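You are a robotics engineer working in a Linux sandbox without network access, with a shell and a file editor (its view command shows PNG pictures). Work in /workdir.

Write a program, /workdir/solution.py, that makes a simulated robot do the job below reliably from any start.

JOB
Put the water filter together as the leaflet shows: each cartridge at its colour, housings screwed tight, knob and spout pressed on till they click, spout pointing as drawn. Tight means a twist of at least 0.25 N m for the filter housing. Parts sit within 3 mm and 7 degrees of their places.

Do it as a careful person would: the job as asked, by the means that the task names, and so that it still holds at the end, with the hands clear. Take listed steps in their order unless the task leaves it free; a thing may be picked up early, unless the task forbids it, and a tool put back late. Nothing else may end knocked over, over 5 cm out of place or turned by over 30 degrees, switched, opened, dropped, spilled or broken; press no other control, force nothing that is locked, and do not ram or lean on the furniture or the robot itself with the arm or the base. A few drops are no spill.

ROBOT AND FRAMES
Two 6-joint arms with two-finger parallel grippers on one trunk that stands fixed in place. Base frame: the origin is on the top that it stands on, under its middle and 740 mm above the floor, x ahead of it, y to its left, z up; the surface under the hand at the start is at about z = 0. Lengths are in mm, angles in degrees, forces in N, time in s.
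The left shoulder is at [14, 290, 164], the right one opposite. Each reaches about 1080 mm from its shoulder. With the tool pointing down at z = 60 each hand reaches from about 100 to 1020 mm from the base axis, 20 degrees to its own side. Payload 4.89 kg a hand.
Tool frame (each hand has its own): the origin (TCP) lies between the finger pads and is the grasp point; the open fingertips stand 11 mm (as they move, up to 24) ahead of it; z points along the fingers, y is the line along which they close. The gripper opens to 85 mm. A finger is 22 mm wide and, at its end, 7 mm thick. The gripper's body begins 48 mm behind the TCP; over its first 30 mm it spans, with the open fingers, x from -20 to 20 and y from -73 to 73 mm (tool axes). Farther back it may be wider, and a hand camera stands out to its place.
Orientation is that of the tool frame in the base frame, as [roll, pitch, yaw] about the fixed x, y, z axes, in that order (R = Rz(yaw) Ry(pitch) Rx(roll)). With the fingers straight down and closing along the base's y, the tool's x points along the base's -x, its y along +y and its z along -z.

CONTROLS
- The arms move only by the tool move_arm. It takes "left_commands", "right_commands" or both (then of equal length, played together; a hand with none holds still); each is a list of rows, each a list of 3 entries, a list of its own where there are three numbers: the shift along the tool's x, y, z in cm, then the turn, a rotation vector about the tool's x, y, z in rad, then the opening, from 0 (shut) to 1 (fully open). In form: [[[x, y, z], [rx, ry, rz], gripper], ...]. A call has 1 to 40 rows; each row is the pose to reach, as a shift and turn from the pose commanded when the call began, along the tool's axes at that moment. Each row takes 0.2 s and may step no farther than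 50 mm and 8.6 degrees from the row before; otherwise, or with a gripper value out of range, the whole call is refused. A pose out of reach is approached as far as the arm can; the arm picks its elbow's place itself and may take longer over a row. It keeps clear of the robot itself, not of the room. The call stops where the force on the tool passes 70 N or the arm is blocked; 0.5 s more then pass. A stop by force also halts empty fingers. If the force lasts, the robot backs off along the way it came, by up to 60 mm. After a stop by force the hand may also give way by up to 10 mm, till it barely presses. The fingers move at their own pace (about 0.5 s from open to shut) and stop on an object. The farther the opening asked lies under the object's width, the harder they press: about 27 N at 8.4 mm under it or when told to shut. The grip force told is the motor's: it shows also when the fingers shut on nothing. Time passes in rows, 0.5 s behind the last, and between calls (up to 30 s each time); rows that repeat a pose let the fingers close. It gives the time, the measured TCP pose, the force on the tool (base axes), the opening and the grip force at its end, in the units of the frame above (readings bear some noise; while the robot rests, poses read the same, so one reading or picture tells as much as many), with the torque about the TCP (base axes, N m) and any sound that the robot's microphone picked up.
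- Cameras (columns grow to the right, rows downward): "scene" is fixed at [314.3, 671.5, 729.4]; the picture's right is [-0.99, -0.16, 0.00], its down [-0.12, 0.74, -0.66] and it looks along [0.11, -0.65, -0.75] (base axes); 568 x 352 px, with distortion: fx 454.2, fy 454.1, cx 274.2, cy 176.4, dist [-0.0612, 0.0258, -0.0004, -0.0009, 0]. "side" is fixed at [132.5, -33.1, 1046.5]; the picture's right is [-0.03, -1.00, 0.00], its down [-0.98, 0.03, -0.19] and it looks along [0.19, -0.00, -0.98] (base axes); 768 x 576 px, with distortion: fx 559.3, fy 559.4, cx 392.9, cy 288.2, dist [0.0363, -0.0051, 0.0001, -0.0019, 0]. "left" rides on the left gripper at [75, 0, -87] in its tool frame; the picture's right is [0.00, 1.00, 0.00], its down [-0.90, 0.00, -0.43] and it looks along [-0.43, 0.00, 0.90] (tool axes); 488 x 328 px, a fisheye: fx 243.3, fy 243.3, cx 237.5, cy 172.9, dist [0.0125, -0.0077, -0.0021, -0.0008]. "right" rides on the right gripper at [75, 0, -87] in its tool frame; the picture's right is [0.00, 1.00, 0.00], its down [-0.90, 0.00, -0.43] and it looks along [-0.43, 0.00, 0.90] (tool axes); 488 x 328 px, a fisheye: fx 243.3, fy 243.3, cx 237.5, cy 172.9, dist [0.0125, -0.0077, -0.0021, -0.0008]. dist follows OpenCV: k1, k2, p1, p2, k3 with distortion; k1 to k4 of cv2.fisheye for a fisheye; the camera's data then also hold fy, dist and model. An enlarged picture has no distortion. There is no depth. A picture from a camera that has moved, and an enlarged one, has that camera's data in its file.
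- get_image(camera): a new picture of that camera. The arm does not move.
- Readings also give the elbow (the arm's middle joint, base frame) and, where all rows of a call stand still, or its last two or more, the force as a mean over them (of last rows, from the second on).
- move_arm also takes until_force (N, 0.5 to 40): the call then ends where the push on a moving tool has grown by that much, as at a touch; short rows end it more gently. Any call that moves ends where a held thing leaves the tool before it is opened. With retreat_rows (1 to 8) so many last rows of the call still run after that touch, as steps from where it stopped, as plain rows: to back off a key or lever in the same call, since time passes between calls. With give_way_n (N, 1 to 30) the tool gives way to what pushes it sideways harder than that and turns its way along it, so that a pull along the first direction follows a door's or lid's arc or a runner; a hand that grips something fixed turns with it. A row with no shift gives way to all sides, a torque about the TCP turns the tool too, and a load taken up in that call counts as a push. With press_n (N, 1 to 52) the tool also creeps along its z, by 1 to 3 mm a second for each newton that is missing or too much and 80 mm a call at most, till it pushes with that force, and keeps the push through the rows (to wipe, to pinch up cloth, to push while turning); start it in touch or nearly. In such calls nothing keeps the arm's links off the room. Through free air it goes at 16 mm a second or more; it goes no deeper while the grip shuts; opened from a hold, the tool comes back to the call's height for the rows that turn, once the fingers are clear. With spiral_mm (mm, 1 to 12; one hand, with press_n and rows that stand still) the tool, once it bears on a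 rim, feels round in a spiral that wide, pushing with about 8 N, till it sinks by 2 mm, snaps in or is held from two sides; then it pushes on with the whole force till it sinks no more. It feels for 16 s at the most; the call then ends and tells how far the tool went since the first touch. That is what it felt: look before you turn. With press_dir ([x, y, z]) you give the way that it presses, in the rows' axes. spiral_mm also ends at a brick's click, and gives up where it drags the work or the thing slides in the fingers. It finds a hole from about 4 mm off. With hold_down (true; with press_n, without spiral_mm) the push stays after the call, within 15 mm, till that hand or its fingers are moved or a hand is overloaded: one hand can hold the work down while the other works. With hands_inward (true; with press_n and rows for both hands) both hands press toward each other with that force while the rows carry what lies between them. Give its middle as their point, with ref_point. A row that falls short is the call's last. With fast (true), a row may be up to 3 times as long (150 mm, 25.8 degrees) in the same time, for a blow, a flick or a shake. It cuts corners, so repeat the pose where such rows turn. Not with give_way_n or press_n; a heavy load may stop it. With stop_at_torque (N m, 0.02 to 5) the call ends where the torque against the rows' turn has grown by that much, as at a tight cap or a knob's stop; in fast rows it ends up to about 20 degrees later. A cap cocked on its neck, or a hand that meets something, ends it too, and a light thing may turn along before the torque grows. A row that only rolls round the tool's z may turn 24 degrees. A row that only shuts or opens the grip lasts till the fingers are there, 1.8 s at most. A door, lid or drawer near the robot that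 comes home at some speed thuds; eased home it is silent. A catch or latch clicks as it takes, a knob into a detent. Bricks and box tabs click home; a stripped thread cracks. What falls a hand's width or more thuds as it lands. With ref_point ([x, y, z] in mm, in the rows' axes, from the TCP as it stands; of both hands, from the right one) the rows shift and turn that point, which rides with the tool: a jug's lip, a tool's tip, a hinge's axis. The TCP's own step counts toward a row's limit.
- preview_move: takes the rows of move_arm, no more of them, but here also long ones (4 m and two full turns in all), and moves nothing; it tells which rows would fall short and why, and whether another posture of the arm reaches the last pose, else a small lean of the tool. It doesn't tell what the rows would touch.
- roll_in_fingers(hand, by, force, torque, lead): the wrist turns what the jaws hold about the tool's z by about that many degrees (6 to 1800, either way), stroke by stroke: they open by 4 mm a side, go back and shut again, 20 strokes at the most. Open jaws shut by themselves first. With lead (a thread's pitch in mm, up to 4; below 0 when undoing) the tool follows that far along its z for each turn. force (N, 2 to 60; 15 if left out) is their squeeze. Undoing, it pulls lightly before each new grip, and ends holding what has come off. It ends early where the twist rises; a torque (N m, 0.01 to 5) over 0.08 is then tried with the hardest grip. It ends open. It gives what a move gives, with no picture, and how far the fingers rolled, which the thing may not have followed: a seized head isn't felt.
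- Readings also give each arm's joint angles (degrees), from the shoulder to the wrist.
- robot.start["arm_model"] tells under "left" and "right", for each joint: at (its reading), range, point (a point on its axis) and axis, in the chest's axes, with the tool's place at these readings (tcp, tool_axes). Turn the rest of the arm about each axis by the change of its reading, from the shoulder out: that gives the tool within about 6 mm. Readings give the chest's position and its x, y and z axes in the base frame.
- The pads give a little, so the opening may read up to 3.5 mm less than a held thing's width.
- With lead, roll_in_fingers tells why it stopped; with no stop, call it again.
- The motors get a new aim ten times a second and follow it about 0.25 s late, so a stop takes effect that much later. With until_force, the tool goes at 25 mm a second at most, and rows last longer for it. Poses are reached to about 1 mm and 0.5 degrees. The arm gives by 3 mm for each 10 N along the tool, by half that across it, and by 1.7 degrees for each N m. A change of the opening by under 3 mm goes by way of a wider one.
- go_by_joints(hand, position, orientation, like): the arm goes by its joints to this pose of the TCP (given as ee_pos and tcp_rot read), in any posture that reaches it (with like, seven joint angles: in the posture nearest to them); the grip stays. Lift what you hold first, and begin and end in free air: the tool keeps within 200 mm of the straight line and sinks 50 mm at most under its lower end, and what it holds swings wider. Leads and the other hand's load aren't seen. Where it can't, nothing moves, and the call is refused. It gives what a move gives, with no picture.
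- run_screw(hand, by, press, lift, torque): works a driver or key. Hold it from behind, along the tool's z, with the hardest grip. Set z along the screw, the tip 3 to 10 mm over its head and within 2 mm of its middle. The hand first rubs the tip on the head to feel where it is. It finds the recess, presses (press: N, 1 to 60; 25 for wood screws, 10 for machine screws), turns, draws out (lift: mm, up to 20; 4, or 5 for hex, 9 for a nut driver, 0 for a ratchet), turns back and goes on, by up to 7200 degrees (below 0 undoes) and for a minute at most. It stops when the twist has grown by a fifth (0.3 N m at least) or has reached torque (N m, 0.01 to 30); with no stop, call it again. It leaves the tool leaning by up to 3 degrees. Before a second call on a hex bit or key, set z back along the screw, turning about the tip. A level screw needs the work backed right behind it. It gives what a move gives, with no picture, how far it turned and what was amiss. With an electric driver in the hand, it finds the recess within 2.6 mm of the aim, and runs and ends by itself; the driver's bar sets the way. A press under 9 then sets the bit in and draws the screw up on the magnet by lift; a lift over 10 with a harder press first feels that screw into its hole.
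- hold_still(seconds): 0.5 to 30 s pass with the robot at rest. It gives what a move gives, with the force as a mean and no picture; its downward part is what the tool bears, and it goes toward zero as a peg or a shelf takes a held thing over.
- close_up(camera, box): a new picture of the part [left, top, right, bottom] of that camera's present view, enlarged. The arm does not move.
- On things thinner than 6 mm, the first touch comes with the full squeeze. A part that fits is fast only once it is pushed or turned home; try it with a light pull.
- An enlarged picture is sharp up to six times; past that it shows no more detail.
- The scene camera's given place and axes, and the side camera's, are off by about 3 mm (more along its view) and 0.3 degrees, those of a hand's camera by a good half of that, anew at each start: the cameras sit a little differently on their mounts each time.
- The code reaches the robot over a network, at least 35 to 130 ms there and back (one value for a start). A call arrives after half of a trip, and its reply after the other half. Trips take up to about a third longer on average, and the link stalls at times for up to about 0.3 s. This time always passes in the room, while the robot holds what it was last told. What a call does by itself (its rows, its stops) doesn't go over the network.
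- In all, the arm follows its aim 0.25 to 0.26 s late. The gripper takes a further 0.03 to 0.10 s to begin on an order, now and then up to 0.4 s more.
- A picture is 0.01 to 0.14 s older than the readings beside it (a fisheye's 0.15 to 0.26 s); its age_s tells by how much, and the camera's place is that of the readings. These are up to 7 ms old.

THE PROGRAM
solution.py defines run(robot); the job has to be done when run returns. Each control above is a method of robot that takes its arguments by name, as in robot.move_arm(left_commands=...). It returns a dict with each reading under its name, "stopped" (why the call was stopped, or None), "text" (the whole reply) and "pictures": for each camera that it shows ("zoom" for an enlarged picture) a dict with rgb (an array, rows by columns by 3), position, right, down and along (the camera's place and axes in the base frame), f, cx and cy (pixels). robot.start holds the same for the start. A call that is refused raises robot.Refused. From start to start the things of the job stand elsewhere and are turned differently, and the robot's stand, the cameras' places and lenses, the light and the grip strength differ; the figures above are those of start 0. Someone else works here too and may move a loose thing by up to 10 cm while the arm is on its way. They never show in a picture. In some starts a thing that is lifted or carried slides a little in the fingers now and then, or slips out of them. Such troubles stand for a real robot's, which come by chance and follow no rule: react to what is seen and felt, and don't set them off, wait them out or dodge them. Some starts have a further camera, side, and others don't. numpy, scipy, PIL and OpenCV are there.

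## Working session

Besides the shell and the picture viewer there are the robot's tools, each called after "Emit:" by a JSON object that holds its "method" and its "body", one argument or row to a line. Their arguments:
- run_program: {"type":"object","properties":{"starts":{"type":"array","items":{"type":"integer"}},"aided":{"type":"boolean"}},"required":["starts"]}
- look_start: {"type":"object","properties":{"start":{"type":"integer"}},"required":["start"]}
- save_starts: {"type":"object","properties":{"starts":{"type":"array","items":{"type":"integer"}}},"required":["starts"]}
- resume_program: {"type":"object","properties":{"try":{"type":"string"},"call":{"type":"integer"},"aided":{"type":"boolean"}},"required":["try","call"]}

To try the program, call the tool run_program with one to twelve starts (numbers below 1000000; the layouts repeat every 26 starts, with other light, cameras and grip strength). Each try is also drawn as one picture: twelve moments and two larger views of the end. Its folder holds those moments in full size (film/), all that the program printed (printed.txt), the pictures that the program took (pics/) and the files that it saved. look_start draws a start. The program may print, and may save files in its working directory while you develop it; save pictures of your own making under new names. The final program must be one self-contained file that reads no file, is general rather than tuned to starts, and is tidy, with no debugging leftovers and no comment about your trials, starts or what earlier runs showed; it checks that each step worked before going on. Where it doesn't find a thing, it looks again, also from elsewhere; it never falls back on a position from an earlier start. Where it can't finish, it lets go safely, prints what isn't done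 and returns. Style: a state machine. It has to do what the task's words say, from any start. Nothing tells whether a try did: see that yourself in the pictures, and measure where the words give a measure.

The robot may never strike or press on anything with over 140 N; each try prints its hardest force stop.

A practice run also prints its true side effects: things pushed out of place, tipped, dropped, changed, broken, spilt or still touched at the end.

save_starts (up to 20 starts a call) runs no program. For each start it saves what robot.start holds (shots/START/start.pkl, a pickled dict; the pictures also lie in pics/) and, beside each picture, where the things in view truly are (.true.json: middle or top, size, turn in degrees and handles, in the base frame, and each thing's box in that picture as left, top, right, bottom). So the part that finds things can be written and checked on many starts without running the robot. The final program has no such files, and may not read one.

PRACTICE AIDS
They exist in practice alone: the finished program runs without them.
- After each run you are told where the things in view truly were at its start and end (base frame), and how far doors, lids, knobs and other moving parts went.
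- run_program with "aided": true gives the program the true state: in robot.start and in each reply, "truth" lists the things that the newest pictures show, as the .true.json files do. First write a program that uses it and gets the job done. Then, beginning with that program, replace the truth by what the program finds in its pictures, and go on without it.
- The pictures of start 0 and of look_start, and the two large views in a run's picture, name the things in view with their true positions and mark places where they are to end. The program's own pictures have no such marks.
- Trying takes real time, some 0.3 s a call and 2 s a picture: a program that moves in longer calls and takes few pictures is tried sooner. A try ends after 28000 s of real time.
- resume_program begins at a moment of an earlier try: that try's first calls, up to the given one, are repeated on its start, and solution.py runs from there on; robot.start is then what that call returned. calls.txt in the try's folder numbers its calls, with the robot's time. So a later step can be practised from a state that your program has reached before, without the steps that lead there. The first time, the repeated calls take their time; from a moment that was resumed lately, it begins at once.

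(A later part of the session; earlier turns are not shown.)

```bash
cd /workdir && cat src/a_head.py src/b_kin.py src/c_parts.py
```

```text
"""Assemble the water filter: seals, cartridges, housings, knob and spout, in the leaflet's order.

Everything is located with the hand cameras, by fitting the outlines of the known parts to the
pictures. A small planner chooses the arm and the grasp, and a state machine takes one part at a
time from finding it to checking its seat. Lengths are in mm, angles in degrees.
"""
import re
from dataclasses import dataclass
from enum import Enum, auto
from functools import cached_property
from itertools import islice, permutations, product, takewhile

import cv2
import numpy as np
from scipy.ndimage import gaussian_filter1d
from scipy.spatial.transform import Rotation

# ---------------------------------------------------------------------------------------------
# Geometry
# ---------------------------------------------------------------------------------------------

X, Y, UP = np.eye(3)
TOOL_DOWN = np.diag([-1.0, 1.0, -1.0])


def vec(*values):
    return np.array(values, float)


def norm(v):
    return np.sqrt(np.einsum("...i,...i", v, v))


def unit(v):
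    return v / np.maximum(norm(v), 1e-9)[..., None]


def turn(axis, degrees):
    return Rotation.from_rotvec(np.radians(degrees) * axis).as_matrix()


def turn_vector(matrix):
    return Rotation.from_matrix(matrix).as_rotvec()


def turn_angle(matrix):
    return np.degrees(norm(turn_vector(matrix)))


def turn_onto(a, b):
    """The smallest rotation that takes direction a to direction b."""
    axis = np.cross(a, b)
    angle = np.degrees(np.arctan2(norm(axis), a @ b))
    return turn(unit(axis) if norm(axis) > 1e-9 else X, angle)


def heading(v):
    return np.degrees(np.arctan2(v[1], v[0]))


def wrap(degrees):
    return (degrees + 180) % 360 - 180


def circle(radius, z, count=48):
    a = np.linspace(0, 2 * np.pi, count, endpoint=False)
    return np.stack([radius * np.cos(a), radius * np.sin(a), np.full(count, z)], axis=1)


def corners(xs, ys, zs):
    return np.array(list(product(xs, ys, zs)), float)


class Pose:
    """A frame: its origin p and its axes, the columns of R."""

    def __init__(self, p=(0, 0, 0), R=np.eye(3)):
        self.p, self.R = np.array(p, float), R

    def __matmul__(self, other):
        return Pose(self(other.p), self.R @ other.R)

    def __call__(self, points):
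        return np.asarray(points) @ self.R.T + self.p

    def inverse(self):
        return Pose(-self.R.T @ self.p, self.R.T)

    def shifted(self, shift):
        return Pose(self.p + shift, self.R)

    def raised(self, height):
        return self.shifted(height * UP)

    @property
    def axis(self):
        return self.R[:, 2]

    @property
    def tilt(self):
        return np.degrees(np.arccos(np.clip(self.R[2, 2], -1, 1)))


def between(a, b, share):
    return Pose(a.p + share * (b.p - a.p), a.R @ Rotation.from_rotvec(share * turn_vector(a.R.T @ b.R)).as_matrix())


def is_close(a, b):
    return norm(a.p - b.p) < 15 and turn_angle(a.R.T @ b.R) < 10


def nudge(values):
    """The pose for a shift and a rotation vector in degrees."""
    return Pose(values[:3], Rotation.from_rotvec(np.radians(values[3:])).as_matrix())


def upright(point, yaw=0):
    return Pose(point, turn(UP, yaw))


def tool_pose(point, yaw, lean=0):
    """The tool pointing down, leaning about its closing line and then turned about the vertical."""
    return Pose(point, turn(UP, yaw) @ turn(Y, -lean) @ TOOL_DOWN)


class Solid:
    """A box (three half sizes) or a cylinder (radius and half length) about a pose.

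    Its hull, the points that make up its outline, may be given where it has rounded edges.
    """

    def __init__(self, pose, half, colour=None, hull=None):
        self.pose, self.half, self.colour = pose, vec(*half), colour
        if hull is None and len(half) == 2:
            hull = np.r_[circle(half[0], -half[1]), circle(half[0], half[1])]
        self.hull = pose(corners(*np.outer(half, (-1, 1))) if hull is None else hull)

    def distance(self, points):
        d = np.abs(self.pose.inverse()(points))
        if len(self.half) == 2:
            d = np.stack([np.hypot(d[..., 0], d[..., 1]), d[..., 2]], axis=-1)
        d = d - self.half
        return norm(np.maximum(d, 0)) + np.minimum(d.max(axis=-1), 0)

    def hides(self, eye, points, margin):
        """Which points lie behind the solid, grown by a margin, as seen from the eye."""
        local, half = self.pose.inverse(), self.half + margin
        start = local(eye)
        way = local(points) - start + 1e-9
        flat = slice(0, 3) if len(half) == 3 else slice(-1, None)
        ends = np.stack([(sign * half[flat] - start[flat]) / way[:, flat] for sign in (-1, 1)])
        enter, leave = ends.min(axis=0).max(axis=1), ends.max(axis=0).min(axis=1)
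        if len(half) == 2:
            square = (way[:, :2] ** 2).sum(axis=1)
            nearest = -(way[:, :2] @ start[:2]) / square
            inside = nearest ** 2 - (start[:2] @ start[:2] - half[0] ** 2) / square
            chord = np.sign(inside) * np.sqrt(np.abs(inside))
            enter, leave = np.maximum(enter, nearest - chord), np.minimum(leave, nearest + chord)
        return (enter < leave) & (leave > 0) & (enter < 1)


def rod(a, b, radius, colour=None):
    a, b = vec(*a), vec(*b)
    return Solid(Pose((a + b) / 2, turn_onto(UP, unit(b - a))), (radius, norm(b - a) / 2), colour)


def post(bottom, top, radius, colour=None, at=(0, 0), taper=(0, 0)):
    """An upright cylinder, whose top tapers over a height and by a width."""
    half = (top - bottom) / 2
    hull = np.r_[circle(radius, -half), circle(radius, half - taper[0]), circle(radius - taper[1], half)]
    return Solid(Pose((*at, bottom + half)), (radius, half), colour, hull)


def slab(length, width, height, colour=None, rounding=0):
    """A box on the table, with rounded edges."""
    half = vec(length, width, height) / 2
    ball = np.concatenate([circle(np.cos(a), np.sin(a), 16) for a in np.radians(np.arange(-75, 76, 15))])
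    hull = np.sign(ball + 1e-6) * (half - rounding) + rounding * ball
    hull = np.r_[hull, np.sign(ball - 1e-6) * (half - rounding) + rounding * ball]
    return Solid(Pose((0, 0, half[2])), half, colour, hull)


# ---------------------------------------------------------------------------------------------
# The robot's shape
# ---------------------------------------------------------------------------------------------

SHOULDER_Z, UPPER_ARM, FOREARM, WRIST_SIDE, WRIST_LINK, TOOL_LENGTH = 164, 425, 392, 134, 100, 242
JOINT_LOW = vec(-168, -93, 8, -64, 22, -171)
JOINT_HIGH = vec(168, 110, 162, 271, 158, 171)
FULL_GAP = 85
CAMERA = Pose((75, 0, -87), turn(Y, -25.55) @ turn(UP, 90))
MAST = [post(0, 46, 50), Solid(Pose((-28, 0, 96)), (102, 28, 15)), rod((-7, 0, 50), (-195, 0, 930), 22)]
ARM_FEET = [post(0, 100, 80, at=(60, y)) for y in (420, -420)]


def fingertip(gap):
    """How far the fingertips stand ahead of the TCP."""
    return np.sqrt(57.2 ** 2 - (gap / 2 - 5) ** 2) - 32.6


def hand_spheres(gap):
    """The gripper and its camera as rows of x, y, z and radius, in the tool frame."""
    half, tip = gap / 2, fingertip(gap)
    finger = [(x, half + 3.5, tip - 3.5, 3.5) for x in (-8, 0, 8)]
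    finger += [(x, half + 5, tip - 12, 5.5) for x in (-6, 6)]
    finger += [(x, half + 7, tip - back, 7.5) for x in (-4.5, 4.5) for back in (22, 33)]
    finger += [(x, half + out, tip - 50, 12) for x in (-6, 6) for out in (8, 22)]
    finger += [(x, 39 + half / 2, tip - 68, 15) for x in (-5, 5)]
    finger += [(x, 22 + half / 2, tip - 66, 15) for x in (-7, 7)]
    finger += [(x, 54 + half / 8, tip - 88, 16) for x in (-5, 5)]
    finger += [(0, 12, -70, 23), (0, 32, -72, 23), (0, 28, -92, 23)]
    body = [(0, 0, z, 41) for z in (-125, -155, -185)]
    body += [(-42, 0, -100, 23), (55, 0, -112, 14), (82, 0, -97, 24)]
    return np.array(finger + [(x, -y, z, r) for x, y, z, r in finger] + body)


class Kinematics:
    """One arm's joints and links. The left arm is the mirror image of the right one."""

    def __init__(self, side, base):
        self.mirror = vec(1, 1 if side == "right" else -1, 1)
        self.base = vec(base[0], base[1], 0)

    def joints(self, pose):
        """The elbow-up joint angles for a tool pose, or None where it is out of reach."""
        R = pose.R * np.outer(self.mirror, self.mirror)
        wrist = self.mirror * (pose.p - self.base) - TOOL_LENGTH * R[:, 2]
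        radius = np.hypot(wrist[0], wrist[1])
        if radius <= WRIST_SIDE:
            return None
        pan = np.arctan2(wrist[1], wrist[0]) - np.arcsin(WRIST_SIDE / radius)
        out, side = vec(np.cos(pan), np.sin(pan), 0), vec(-np.sin(pan), np.cos(pan), 0)
        link = unit(np.cross(R[:, 2], side))
        ahead, above = (wrist - WRIST_LINK * link) @ out, wrist[2] - WRIST_LINK * link[2] - SHOULDER_Z
        cosine = (ahead ** 2 + above ** 2 - UPPER_ARM ** 2 - FOREARM ** 2) / (2 * UPPER_ARM * FOREARM)
        if abs(cosine) > 1:
            return None
        elbow = np.arccos(cosine)
        lift = np.arctan2(ahead, above) - np.arctan2(FOREARM * np.sin(elbow), UPPER_ARM + FOREARM * cosine)
        roll = np.arctan2(R[:, 2] @ np.cross(R[:, 0], link), -link @ R[:, 0])
        return np.degrees([pan, lift, elbow, lift + elbow + np.arctan2(link[2], link @ out),
                           np.arccos(R[:, 2] @ side), roll])

    def reach(self, pose):
        """Like joints, but also None where a joint would be near its end."""
        q = self.joints(pose)
        return q if q is not None and np.all((q > JOINT_LOW) & (q < JOINT_HIGH)) else None

    def chain(self, qs):
        """For rows of joint angles: the axes and joints of the arm, and the tool's place and axes."""
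        pan, lift, elbow, pitch, swing, roll = np.radians(np.atleast_2d(qs)).T[:, :, None]
        out, side = np.cos(pan) * X + np.sin(pan) * Y, np.cos(pan) * Y - np.sin(pan) * X
        bend, slope = lift + elbow, pitch - lift - elbow
        joint2 = SHOULDER_Z * UP + 0 * out
        joint3 = joint2 + UPPER_ARM * (np.sin(lift) * out + np.cos(lift) * UP)
        joint4 = joint3 + FOREARM * (np.sin(bend) * out + np.cos(bend) * UP)
        link = np.cos(slope) * out + np.sin(slope) * UP
        z = np.cos(swing) * side + np.sin(swing) * np.cross(side, link)
        x = -np.cos(roll) * link - np.sin(roll) * np.cross(z, link)
        m = self.mirror
        side, link, x, z = m * side, m * link, m * x, m * z
        joints = [self.base + m * joint for joint in (joint2, joint3, joint4)]
        tcp = joints[2] + WRIST_SIDE * side + WRIST_LINK * link + TOOL_LENGTH * z
        return side, link, joints, tcp, np.stack([x, np.cross(z, x), z], axis=-1)

    def poses(self, qs):
        return [Pose(p, R) for p, R in zip(*self.chain(qs)[3:])]

    def spheres(self, qs, hand):
        """Centres and radii of spheres that fill the arm's groups of links, for rows of joint angles."""
        side, link, (shoulder, elbow, wrist), tcp, R = self.chain(qs)
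        corner = wrist + WRIST_SIDE * side

        def row(a, b, radius, count):
            return [(a + (b - a) * t, radius) for t in np.linspace(0, 1, count)]

        def group(items):
            return np.stack([c for c, _ in items], axis=1), np.array([r for _, r in items], float)

        return {
            "shoulder": group([(shoulder - 160 * UP, 80)] + row(shoulder - 110 * UP, shoulder + 10 * UP, 66, 4)
                              + row(shoulder + 50 * side, shoulder + 158 * side, 60, 4)),
            "upper arm": group(row(shoulder + 138 * side, elbow + 138 * side, 52, 11)
                               + row(elbow + 27 * side, elbow + 147 * side, 58, 4)),
            "forearm": group(row(elbow + 7 * side, wrist + 7 * side, 42, 11)
                             + row(wrist - 13 * side, wrist + 70 * side, 42, 3)),
            "wrist": group(row(corner - 10 * link, corner + 60 * link, 42, 3)
                           + row(tcp - 262 * R[..., 2], tcp - 215 * R[..., 2], 42, 2)),
            "hand": (tcp[:, None] + np.einsum("nij,kj->nki", R, hand[:, :3]), hand[:, 3]),
        }


def sphere_gap(a, b):
    """The least distance between two groups of spheres, for each row of joint angles."""
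    (ca, ra), (cb, rb) = a, b
    squares = (ca ** 2).sum(-1)[:, :, None] + (cb ** 2).sum(-1)[:, None] - 2 * ca @ cb.transpose(0, 2, 1)
    return (np.sqrt(np.maximum(squares, 0)) - ra[:, None] - rb).min(axis=(1, 2))


# ---------------------------------------------------------------------------------------------
# The things on the table. Each has its origin in the middle of its foot, with z up.
# ---------------------------------------------------------------------------------------------

@dataclass(eq=False)
class Kind:
    name: str
    solids: list
    hole: Solid = None  # through which the table shows
    width: float = 0    # between the pads
    pinch: tuple = ()   # the point at which it is held
    depth: float = 0    # how far the fingertips reach past that point
    seat: float = 0     # height of its foot when it is home
    entry: float = 0    # height of the rim that its foot has to pass on the way there
    push: float = 0     # the force that takes it there, in N

    @property
    def colour(self):
        return self.solids[0].colour

    @property
    def least_score(self):
        """How well a part has to match a picture; thin ones stand out less."""
        return 0.15 if self.colour in ("red", "chrome") else 0.33

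    @cached_property
    def box(self):
        points = np.concatenate([solid.hull for solid in self.solids])
        return Solid(Pose((points.min(axis=0) + points.max(axis=0)) / 2), np.ptp(points, axis=0) / 2)

    @cached_property
    def height(self):
        return self.box.hull[:, 2].max()

    @property
    def reversal(self):
        """The turn that swaps its ends."""
        return Pose(self.height * UP, turn(X, 180))

    @property
    def on_side(self):
        """Its pose when it lies along x, with its middle over the origin."""
        return Pose((-self.height / 2, 0, self.width / 2), turn(Y, 90))

    @cached_property
    def skin(self):
        """Points on the surface and along the axes of a thing made of cylinders."""
        return np.concatenate([solid.pose(np.r_[circle(solid.half[0], z, 8 if solid.half[0] > 7 else 0), [z * UP]])
                               for solid in self.solids
                               for z in np.linspace(-solid.half[1], solid.half[1], 2 + int(solid.half[1] / 12))])


def gooseneck():
    bend = np.radians(np.linspace(0, 180, 9))
    line = [(0, 0, 54)] + [(30.3 * (1 - np.cos(a)), 0, 126 + 30.3 * np.sin(a)) for a in bend] + [(60.6, 0, 109)]
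    return [rod(a, b, 4.7, "chrome") for a, b in zip(line, line[1:])]


# On the base, x runs from the inlet to the tap and y to the rear.
NECKS = [(-120, 0), (-35, 0), (50, 0)]
STEM, SOCKET = (138, -28), (138, 24)
LABELS = [Solid(Pose((x, -52, 16.5)), (35, 0.5, 8.5)) for x, _ in NECKS]
BASE = Kind("base", [slab(339.5, 105, 31.5, "white", 6), *LABELS,
                     *(post(31, 47, 23, at=neck) for neck in NECKS),
                     *(post(47, 63, 6.4, "grey", neck, taper=(3.5, 2)) for neck in NECKS),
                     post(35, 47.5, 4.4, "yellow", STEM, taper=(1.5, 1.5)), post(31, 35, 11.5, at=STEM),
                     post(31, 59, 11.5, at=SOCKET), rod((-140, 52, 16), (-140, 69, 16), 7)])
LEAFLET = Kind("leaflet", [Solid(Pose((0, 0, 0), turn(X, 59)) @ Pose((0, 157, -75)), (211, 157, 75))])
BOARD = Kind("seal board", [slab(230, 70, 12, "brown"), slab(220, 36, 18)])
HOLDER = Kind("spout holder", [slab(80, 80, 12, "brown"), post(12, 46, 15, "brown")])
SPOUT_IN_HOLDER = 20

# The arms keep out of where the cameras have not searched: at first the whole rear of the table,
# then all that lies far to the sides of the base or behind its leaflet.
UNSEEN = Kind("rear of the table", [Solid(Pose((600, 0, 0)), (300, 800, 275))])
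SURROUNDINGS = Kind("surroundings", [Solid(Pose((-850, 200, 0)), (300, 330, 140)),
                                     Solid(Pose((850, 200, 0)), (300, 330, 140)),
                                     Solid(Pose((0, 680, 0)), (1200, 300, 1200))])

SEAL = Kind("seal", [post(0.6, 4.8, 27.7, "red", taper=(2, 2))], hole=post(1.9, 2.1, 23.5),
            width=56, pinch=(0, 0, 3), depth=6.5, seat=31.5, entry=47, push=3)
CARTRIDGES = [Kind(f"{colour} cartridge", [post(0, 90, 17.55, colour, taper=(0.7, 1))],
                   width=36, pinch=(0, 0, 74), depth=14, seat=47, entry=63, push=6)
              for colour in ("yellow", "black", "green")]
HOUSING = Kind("housing", [post(0, 12, 28, "blue"), post(12, 89, 25), post(89, 117, 27.2, "blue", taper=(7.5, 4.4))],
               hole=post(11.9, 12.1, 24), width=55, pinch=(0, 0, 102), depth=15, seat=34.6, entry=47, push=8)
KNOB = Kind("knob", [post(0, 24, 12.65, "black", taper=(4.8, 2.7))],
            width=26, pinch=(0, 0, 15), depth=9, seat=35, entry=48, push=15)
SPOUT = Kind("spout", [post(25.3, 50.4, 10.5, "chrome"), post(0, 25.3, 5.8, "chrome"),
                       post(50.3, 50.5, 10.5, "crease"), *gooseneck()],
             width=10, pinch=(5, 0, 142), depth=24, seat=33, entry=59, push=15)
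LYING_SPOUT_PINCH, LYING_SPOUT_DEPTH = (0, 0, 70), 5


@dataclass(eq=False)
class Thing:
    kind: Kind
    pose: Pose
    is_doubtful: bool = False   # it may have fallen, and has not had a close look since

    @property
    def middle(self):
        return self.pose(self.kind.height / 2 * UP)

    @property
    def skin(self):
        return self.pose(self.kind.skin)

    @property
    def is_lying(self):
        return 45 < self.pose.tilt <= 135

    @property
    def is_standing(self):
        return self.pose.tilt <= 45

    @property
    def reversed_pose(self):
        """Its pose if its ends were the other way round."""
        return self.pose @ self.kind.reversal

    def tipped(self, axis, degrees):
        """Its pose if it were turned about one of its own axes, with its lowest point kept as low."""
        pivot = Pose(self.kind.height / 2 * UP)
        pose = self.pose @ pivot @ Pose(R=turn(axis, degrees)) @ pivot.inverse()
        return pose.raised(self.skin[:, 2].min() - pose(self.kind.skin)[:, 2].min())

    def distance(self, points):
        """How far points are from the thing; for those that are far off, how far at least."""
        local = self.pose.inverse()(points)
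        distances = self.kind.box.distance(local)
        near = distances < 80
        if near.any():
            distances[near] = np.min([solid.distance(local[near]) for solid in self.kind.solids], axis=0)
        return distances

    def hides(self, eye, points, margin):
        local = self.pose.inverse()
        return np.any([solid.hides(local(eye), local(points), margin) for solid in self.kind.solids], axis=0)
```

```bash
cd /workdir && cat src/d_vision.py
```

```text
# ---------------------------------------------------------------------------------------------
# Seeing
# ---------------------------------------------------------------------------------------------

TABLE_AREA = vec(-100, -560), vec(760, 680)
FISHEYE_CIRCLE = 268


def ramp(values, low, high):
    return np.clip((values - low) / (high - low), 0, 1)


def sample(image, pixels):
    pixels = np.asarray(pixels, np.float32)
    return cv2.remap(image, pixels[..., 0], pixels[..., 1], cv2.INTER_LINEAR, borderMode=cv2.BORDER_REPLICATE)


def paint(mask, polygon, value=1):
    cv2.fillPoly(mask, [np.round(np.clip(polygon, -5000, 5000) * 16).astype(np.int32)], value, shift=4)


def tool_of(picture):
    """Where the tool was when its camera took a picture."""
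    axes = Rotation.from_matrix(np.transpose([picture[name] for name in ("right", "down", "along")]))
    return Pose(picture["position"], axes.as_matrix()) @ CAMERA.inverse()


class View:
    """A hand camera's picture, with the place from which it was taken."""

    def __init__(self, picture, tool, mount, robot_spheres, cast=None):
        self.tool, self.mount = tool, mount
        self.rgb = picture["rgb"].astype(np.float32)
        self.size = vec(*self.rgb.shape[1::-1])
        self.focal, self.centre = picture["f"], vec(picture["cx"], picture["cy"]) - 0.5
        self.is_fisheye = picture.get("model") == "fisheye"
        self.angles = np.linspace(0, 1.5, 1500)
        powers = self.angles[:, None] ** vec(1, 3, 5, 7, 9)
        self.radii = powers @ vec(1, *picture["dist"]) if self.is_fisheye else np.tan(self.angles)
        self.radii = np.maximum.accumulate(self.radii)
        self.blind = self.robot_mask(robot_spheres)
        self.light = np.log(cv2.GaussianBlur(self.rgb, (0, 0), 0.6) + 4)
        self.cast = self.table_colour() if cast is None else cast
        self.shades = {}

    @property
    def pose(self):
        return self.tool @ self.mount

    def pixels(self, points):
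        """Where points given in the camera's frame appear."""
        aside = np.maximum(np.hypot(points[..., 0], points[..., 1]), 1e-9)
        radius = np.interp(np.arctan2(aside, points[..., 2]), self.angles, self.radii)
        return self.centre + self.focal * (radius / aside)[..., None] * points[..., :2]

    def project(self, points):
        return self.pixels(self.pose.inverse()(points))

    def onto(self, pixels, height):
        """The points at this height that the pixels show."""
        flat = (pixels - self.centre) / self.focal
        angle = np.interp(norm(flat), self.radii, self.angles)[..., None]
        ray = np.concatenate([np.sin(angle) * unit(flat), np.cos(angle)], axis=-1) @ self.pose.R.T
        return self.pose.p + ray * ((height - self.pose.p[2]) / np.minimum(ray[..., 2:], -0.01))

    def scale(self, point):
        """Pixels per mm at a point."""
        return self.focal / norm(point - self.pose.p)

    def shows(self, pixels):
        within = np.clip(pixels, 2, self.size - 3)
        column, row = np.moveaxis(within.round().astype(int), -1, 0)
        return np.all(within == pixels, axis=-1) & (self.blind[row, column] == 0)

    def robot_mask(self, spheres):
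        """Where the robot, or the lens's rim, covers the table."""
        mask = np.zeros(self.rgb.shape[:2], np.uint8)
        if self.is_fisheye:
            mask = cv2.circle(mask + 1, tuple(self.centre.round().astype(int)), FISHEYE_CIRCLE, 0, -1)
        for centre, radius in zip(self.pose.inverse()(spheres[:, :3]), spheres[:, 3]):
            distance = norm(centre)
            if centre[2] > 0.3 * distance and distance > 1.6 * radius:
                rim = circle(radius, np.sqrt(distance ** 2 - radius ** 2), 20)
                paint(mask, self.pixels(rim @ turn_onto(UP, centre / distance).T))
        for solid in MAST:
            paint(mask, self.silhouette(solid, Pose()))
        return mask

    def table_colour(self):
        """The table's red and blue against its green, which tells the colour of the light."""
        pixels = self.project(corners(np.linspace(130, 480, 30), np.linspace(-330, 480, 40), [0]))
        light = sample(self.light, pixels[None, self.shows(pixels)])[0]
        return np.median(light[:, ::2] - light[:, 1:2], axis=0)

    def shade(self, colour):
        """How much each pixel looks like this colour: 0 for not at all, 1 for clearly."""
        if colour not in self.shades:
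            self.shades[colour] = self.new_shade(colour).astype(np.float32)
        return self.shades[colour]

    def new_shade(self, colour):
        bright = self.light.mean(axis=2)
        usual = np.median(bright[self.blind == 0])
        red, blue = np.moveaxis(self.light[..., ::2] - self.light[..., 1:2] - self.cast, 2, 0)
        if colour == "black":
            span = int(min(self.focal * 80 / self.pose.p[2], 300))
            seen = np.where(self.blind, usual, bright)
            around = cv2.morphologyEx(seen, cv2.MORPH_CLOSE, np.ones((span, span), np.uint8))
            darkness = np.maximum(around - bright - 0.1, 0) / 0.8   # it goes on past 1, to stand out in a shadow
            return darkness * ramp(np.hypot(red - 0.09, blue + 0.06), 0.32, 0.16)
        if colour == "chrome":
            span = int(min(self.focal * 45 / self.pose.p[2], 100)) | 1
            around = np.log(cv2.medianBlur(self.rgb.astype(np.uint8), span) + 4.0)
            return ramp(norm(self.light - around), 0.04, 0.25)
        if colour == "red":
            return ramp(np.expm1(red) * np.exp(self.light[..., 1] - usual), 0.15, 0.55) * ramp(red + blue, -0.1, 0.1)
        if colour == "brown":
            return ramp(red, 0.14, 0.32) * ramp(-blue - red, 0.2, 0.05)
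        if colour == "yellow":
            return ramp(-blue - np.abs(red), 0.05, 0.3)
        if colour == "green":
            return ramp(np.minimum(-red, -blue), 0.1, 0.3)
        if colour == "blue":
            return ramp(blue - red, 0.1, 0.45) * ramp(blue, 0, 0.1)
        return 2 * bright + 3 * (red - blue) if colour == "white" else -2 * bright

    def outline(self, solid, placed, spacing=4):
        """Points along the outline of a solid, whose frame is `placed` in the camera's frame."""
        facing = Pose(R=turn_onto(UP, unit(placed(solid.pose.p)))).inverse()
        points = facing(placed(solid.hull))
        flat = points[:, :2] / np.maximum(points[:, 2:], 1)
        order = cv2.convexHull(flat.astype(np.float32), returnPoints=False).ravel()
        loop = solid.hull[np.r_[order, order[0]]]
        way = np.r_[0, np.cumsum(norm(np.diff(self.pixels(placed(loop)), axis=0)) + 1e-6)]
        stops = np.linspace(0, way[-1], int(np.clip(way[-1] / spacing, 16, 240)), endpoint=False)
        points, onward = (np.stack([np.interp(stops + step, way, column, period=way[-1]) for column in loop.T], 1)
                          for step in (0, 0.5))
        along = unit(self.pixels(placed(onward)) - self.pixels(placed(points)))
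        return points, along[:, ::-1] * (1, -1)

    def silhouette(self, solid, pose):
        placed = self.pose.inverse() @ pose
        return self.pixels(placed(self.outline(solid, placed, 3)[0]))

    def edges(self, pixels, normals, colour, reach):
        """Along each normal: how far out the part's edge lies, and how clear it is (0 to 1)."""
        blur = 0.9 if self.is_fisheye else 1.5
        steps = np.arange(-np.ceil(reach + 3 * blur), np.ceil(reach + 3 * blur) + 0.1, 0.5)
        lines = pixels[:, None] + steps[:, None] * normals[:, None]
        contrast = norm(gaussian_filter1d(sample(self.rgb, lines), 1.6 * blur, axis=1, order=1)) * 5 * blur
        if colour in ("chrome", "crease"):
            fall = contrast / 70
        else:
            fall = -gaussian_filter1d(sample(self.shade(colour), lines), 2 * blur, axis=1, order=1) * 6 * blur
        liking = np.tanh(fall) * np.exp(-0.5 * (steps / reach) ** 2) * (np.abs(steps) <= reach) * self.shows(lines)
        rows, rough = np.arange(len(pixels)), liking.argmax(axis=1)
        close = np.abs(steps - steps[rough, None]) <= 1.2 * blur
        best = np.clip((contrast * close).argmax(axis=1), 1, len(steps) - 2)
        before, peak, after = (contrast[rows, best + i] for i in (-1, 0, 1))
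        vertex = np.clip((after - before) / np.maximum(2 * (2 * peak - before - after), 1e-6), -1, 1)
        return steps[best] + 0.5 * vertex, ramp(fall[rows, rough], 0.08, 0.45) * (liking[rows, rough] > 0)


@dataclass
class Fit:
    pose: Pose
    mount: Pose
    support: float = 0      # the share of the outline that lies on edges, in the direction where it is least
    evidence: float = 0     # how many points of the outline lie on edges, less a part of those that don't


def visible_outline(view, kind, placed, others, spacing):
    """The coloured outline of a thing, without what the robot or other things hide."""
    eye, in_room = placed.inverse().p, view.pose @ placed
    for solid in kind.solids:
        if solid.colour is None:
            continue
        points, normals = view.outline(solid, placed, spacing)
        pixels = view.pixels(placed(points))
        free = view.shows(pixels) & view.shows(pixels + 2 * normals)
        nearer = points + 3 * unit(eye - points)
        for piece in kind.solids:
            if piece is not solid:
                free &= ~piece.hides(eye, points - 8 * unit(eye - points) if piece.colour == solid.colour else nearer, 0)
        for thing in others:
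            free &= ~thing.hides(view.pose.p, in_room(points + 9 * unit(eye - points)), 2)
        if free.any():
            yield solid.colour, points[free], pixels[free], normals[free]


def fit(views, thing, spread, reach, others=(), held=False, mount_spread=(0,) * 6):
    """Move a thing, and if asked the camera's mount, until its outline lies on the pictures' edges.

    `spread` tells how far it may shift and turn: about its middle along the base's axes or, when
    it is held, about the TCP along the tool's. The first search for edges goes `reach` mm wide.
    """
    pivot = Pose() if held else Pose(thing.middle)
    scale = vec(*spread, *mount_spread)
    active = np.eye(12)[scale > 0] * scale

    def poses(x):
        values = x @ active
        return pivot @ nudge(values[:6]) @ pivot.inverse() @ thing.pose, views[0].mount @ nudge(values[6:])

    def placed(view, pose, mount):
        return (mount if held else view.tool @ mount).inverse() @ pose

    def find_marks(x, reach):
        for view in views:
            here = placed(view, *poses(x))
            density = view.focal / norm(here(thing.kind.height / 2 * UP))
            for colour, points, pixels, normals in visible_outline(view, thing.kind, here, others,
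                                                                   3 if view.is_fisheye else 6):
                offsets, clarity = view.edges(pixels, normals, colour, max(reach * density, 2))
                yield view, points, pixels + offsets[:, None] * normals, normals, clarity, max(0.6, 0.2 * density)

    def misses(x):
        now = poses(x)
        return np.concatenate([((view.pixels(placed(view, *now)(points)) - found) * normals).sum(axis=1) / noise
                               for view, points, found, normals, _, noise in marks])

    x = np.zeros(len(active))
    for width in (reach, reach / 2, reach / 4, 0.8):
        marks = list(find_marks(x, width))
        if not marks:
            return Fit(thing.pose, views[0].mount)
        clarity = np.concatenate([mark[4] for mark in marks])
        slopes = np.stack([misses(x + 0.01 * e) - misses(x - 0.01 * e) for e in np.eye(len(x))], axis=1) / 0.02
        for slack in (2 + width, 1.5 + width / 2, 1.5 + width / 4, 1.5):
            miss = misses(x)
            weight = 0.25 * clarity / (1 + (miss / slack) ** 2) ** 2
            information = slopes.T @ (slopes * weight[:, None]) + np.eye(len(x))
            x = x - np.linalg.solve(information, slopes.T @ (weight * miss) + x)
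    borne = (np.abs(misses(x)) < 2) * clarity
    facing = np.concatenate([mark[3] for mark in marks]) @ circle(1, 0, 12)[:6, :2].T
    weights = facing ** 4 + 0.03
    return Fit(*poses(x), np.min(borne @ weights / (weights.sum(axis=0) + 1)), np.sum(borne - 0.25))


def best_fit(views, kind, guesses, spread, reach, others=(), held=False):
    """Fit from several first guesses. The first is the likeliest, and stands unless another is clearly better."""
    def refined(pose):
        return fit(views, Thing(kind, pose), spread, reach, others, held)

    likeliest = refined(guesses[0])
    if likeliest.support > 0.85:
        return likeliest
    best = max(map(refined, guesses[1:]), key=lambda found: found.evidence, default=likeliest)
    if best.evidence < 1.1 * max(likeliest.evidence, 0) + 2:
        return likeliest
    return max((best, refined(best.pose)), key=lambda found: found.evidence)


def hole_darkness(view, end, radius):
    """How much darker than the face around it a patch on a part's round end is, as a hole would be."""
    steps = np.linspace(-1.5, 1.5, 61)
    grid = np.stack(np.meshgrid(steps, steps, [0]), axis=-1)[:, :, 0]
    face = cv2.GaussianBlur(sample(view.light.mean(axis=2), view.project(end(radius * grid))), (0, 0), 1)
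    dents = cv2.morphologyEx(face, cv2.MORPH_BLACKHAT, cv2.getStructuringElement(cv2.MORPH_ELLIPSE, (23, 23)))
    return np.percentile(dents[norm(grid) < 0.6], 88)


def find_plate(view, colour, length, width, height, yaws, sides=(1, 1, 1, 1), others=()):
    """The level rectangle at this height whose edges stand out best, and their share that shows.

    `sides` weighs its front, rear, left and right edge.
    """
    cell, size, best = 3, 440, (-1, None)
    middle = np.r_[np.mean(TABLE_AREA, axis=0), height]
    steps = cell * (np.arange(size) - size / 2)
    grid = middle + np.stack(np.meshgrid(steps, steps, [0]), axis=-1)[:, :, 0]
    pixels = view.project(grid)
    free = view.shows(pixels) & np.all((grid[..., :2] > TABLE_AREA[0]) & (grid[..., :2] < TABLE_AREA[1]), axis=-1)
    for thing in others:
        free &= thing.distance(grid) > 12
    plan = cv2.GaussianBlur(sample(view.shade(colour), pixels), (0, 0), 0.8)
    rises = np.stack([cv2.Sobel(plan, cv2.CV_32F, *order) / 2 * free for order in ((1, 0), (0, 1))], axis=-1)
    half_length, half_width = round(length / 2 / cell), round(width / 2 / cell)
    for yaw in yaws:
        spin = cv2.getRotationMatrix2D((size / 2, size / 2), float(yaw), 1)
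        turned = cv2.warpAffine(rises, spin, (size, size)) @ turn(UP, yaw)[:2, :2].astype(np.float32)
        ends, flanks = np.moveaxis(turned / (norm(turned)[..., None] + 0.15), 2, 0)
        ends, flanks = (cv2.boxFilter(image ** 3, -1, box, normalize=False, borderType=cv2.BORDER_CONSTANT)
                        for image, box in ((ends, (1, 2 * half_width + 1)), (flanks, (2 * half_length + 1, 1))))
        score = (sides[0] * np.roll(flanks, half_width, 0) - sides[1] * np.roll(flanks, -half_width, 0)
                 + sides[2] * np.roll(ends, half_length, 1) - sides[3] * np.roll(ends, -half_length, 1))
        score /= 2 * np.dot(sides, (half_length, half_length, half_width, half_width))
        row, column = np.unravel_index(score.argmax(), score.shape)
        if score[row, column] > best[0]:
            place = upright(middle * (1, 1, 0), yaw)((steps[column], steps[row], 0))
            best = score[row, column], upright(place, yaw)
    return best


def postures(kind, may_lie):
    """The ways in which a part can rest on the table."""
    yield Pose()
    if may_lie and kind is not SEAL:
        yaws = range(0, 180 if kind in CARTRIDGES else 360, 15)
        sides = [kind.on_side.raised(3) @ upright((0, 0, 0), roll) for roll in (90, -90)] if kind is SPOUT else [kind.on_side]
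        yield from (upright((0, 0, 0), yaw) @ side for side, yaw in product(sides, yaws))


def match(view, thing, free, reach):
    """Slide a part to where its colour fills its silhouette and stops there; also tell how well.

    Only the pixels that are `free` count.
    """
    kind = thing.kind
    shapes = [view.silhouette(solid, thing.pose) for solid in kind.solids]
    density = view.scale(thing.middle)
    band, slide = int(np.clip(4 * density, 2, 6)), int(reach * density)
    low = np.floor(np.concatenate(shapes).min(axis=0)).astype(int) - band - 1
    high = np.ceil(np.concatenate(shapes).max(axis=0)).astype(int) + band + 2
    regions = np.zeros((len(shapes), *(high - low)[::-1]), np.uint8)
    for region, shape in zip(regions, shapes):
        paint(region, shape - low)
    if kind.hole:
        paint(regions[0], view.silhouette(kind.hole, thing.pose) - low, 0)
    whole = regions.max(axis=0)
    weighed = [(0.25, regions[0]), (0.75, regions[2])] if kind is HOUSING else [(1, whole)]
    around = cv2.dilate(whole, cv2.getStructuringElement(cv2.MORPH_ELLIPSE, (2 * band + 1,) * 2))
    weighed.append((-1, around > np.max([region for _, region in weighed], axis=0)))
    crop = np.float32([[1, 0, slide - low[0]], [0, 1, slide - low[1]]]), tuple(high - low + 2 * slide)
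    shade, free = (cv2.warpAffine(image, *crop) for image in (view.shade(kind.colour) * free, free))

    def mean(region):
        total, count = (cv2.matchTemplate(image, np.float32(region), cv2.TM_CCORR) for image in (shade, free))
        return total / np.maximum(count, 0.6 * region.sum() + 1)

    score = sum(weight * mean(region) for weight, region in weighed)
    shift = vec(*np.unravel_index(score.argmax(), score.shape))[::-1] - slide
    moved = view.onto(view.project(thing.middle) + shift, thing.middle[2]) - thing.middle
    return float(score.max()), Thing(kind, thing.pose.shifted(moved))


def uncovered(view, kind, others):
    """The pixels where a part of this kind could show and not be confused with another thing."""
    covered = cv2.dilate(view.blind, np.ones((11, 11) if kind.colour in ("black", "chrome") else (1, 1), np.uint8))
    for thing in others:
        if thing.kind.colour == "white":
            solids = thing.kind.solids[1:]
        else:
            is_dark = thing.kind in (BOARD, HOLDER) and kind.colour == "black"
            solids = thing.kind.solids if is_dark or thing.kind.width else []
        for solid in solids:
            paint(covered, view.silhouette(solid, thing.pose))
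    return np.float32(covered == 0)


def is_possible(view, part, others):
    """Whether a part could be at this place and be seen there."""
    middle = part.middle
    if np.any(middle[:2] < TABLE_AREA[0]) or np.any(middle[:2] > TABLE_AREA[1]):
        return False
    if any(solid.distance(part.skin).min() < -6 for solid in MAST + ARM_FEET):
        return False
    return not any(thing.distance(part.skin).min() < -6 or norm(thing.middle - middle) < thing.kind.width / 2
                   or thing.kind is LEAFLET and thing.hides(view.pose.p, middle[None], 0)[0] for thing in others)


def resting_height(point, others):
    """The height of the base, the board or the table under a point."""
    for thing in others:
        under = thing.kind.solids[0].distance(thing.pose.inverse()(point) * (1, 1, 0)) < 3
        if under and (thing.kind is BOARD or thing.kind.colour == "white"):
            return BOARD.height if thing.kind is BOARD else SEAL.seat
    return 0


def find_parts(view, kind, others, may_lie):
    """The places where a picture seems to show a loose part of this kind."""
    free = uncovered(view, kind, others)
    size = kind.width * view.focal / max(view.pose.p[2], 100)
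    blurred = cv2.GaussianBlur(view.shade(kind.colour) * free, (0, 0), size / (10 if kind is SEAL else 4))
    peaks = np.argwhere((blurred == cv2.dilate(blurred, np.ones((int(size / 2) | 1,) * 2))) & (blurred > 0.08))
    peaks = peaks[np.argsort(-blurred[tuple(peaks.T)]), ::-1]
    mark = kind.solids[-1].pose.p
    points = view.onto(peaks, mark[2])
    wanted = np.all((points[:, :2] > TABLE_AREA[0]) & (points[:, :2] < TABLE_AREA[1]), axis=1)
    for thing in others:
        if thing.kind in (LEAFLET, SURROUNDINGS):
            wanted &= ~thing.hides(view.pose.p, points, -10)
    found = []
    for peak in peaks[wanted][:20]:
        floor = resting_height(view.onto(peak, 25), others) * UP
        guesses = []
        for posture in postures(kind, may_lie):
            pose = posture.shifted(floor)
            pose = pose.shifted(view.onto(peak, pose(mark)[2]) - pose(mark))
            guesses.append(match(view, Thing(kind, pose), free, 0.7 * kind.width))
            if guesses[0][0] < 0.08:
                break
        for _, guess in {guesses[0], max(guesses, key=lambda guess: guess[0])}:
            found.append(match(view, guess, free, 8))
    return [part for score, part in found if score > kind.least_score and is_possible(view, part, others)]
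```

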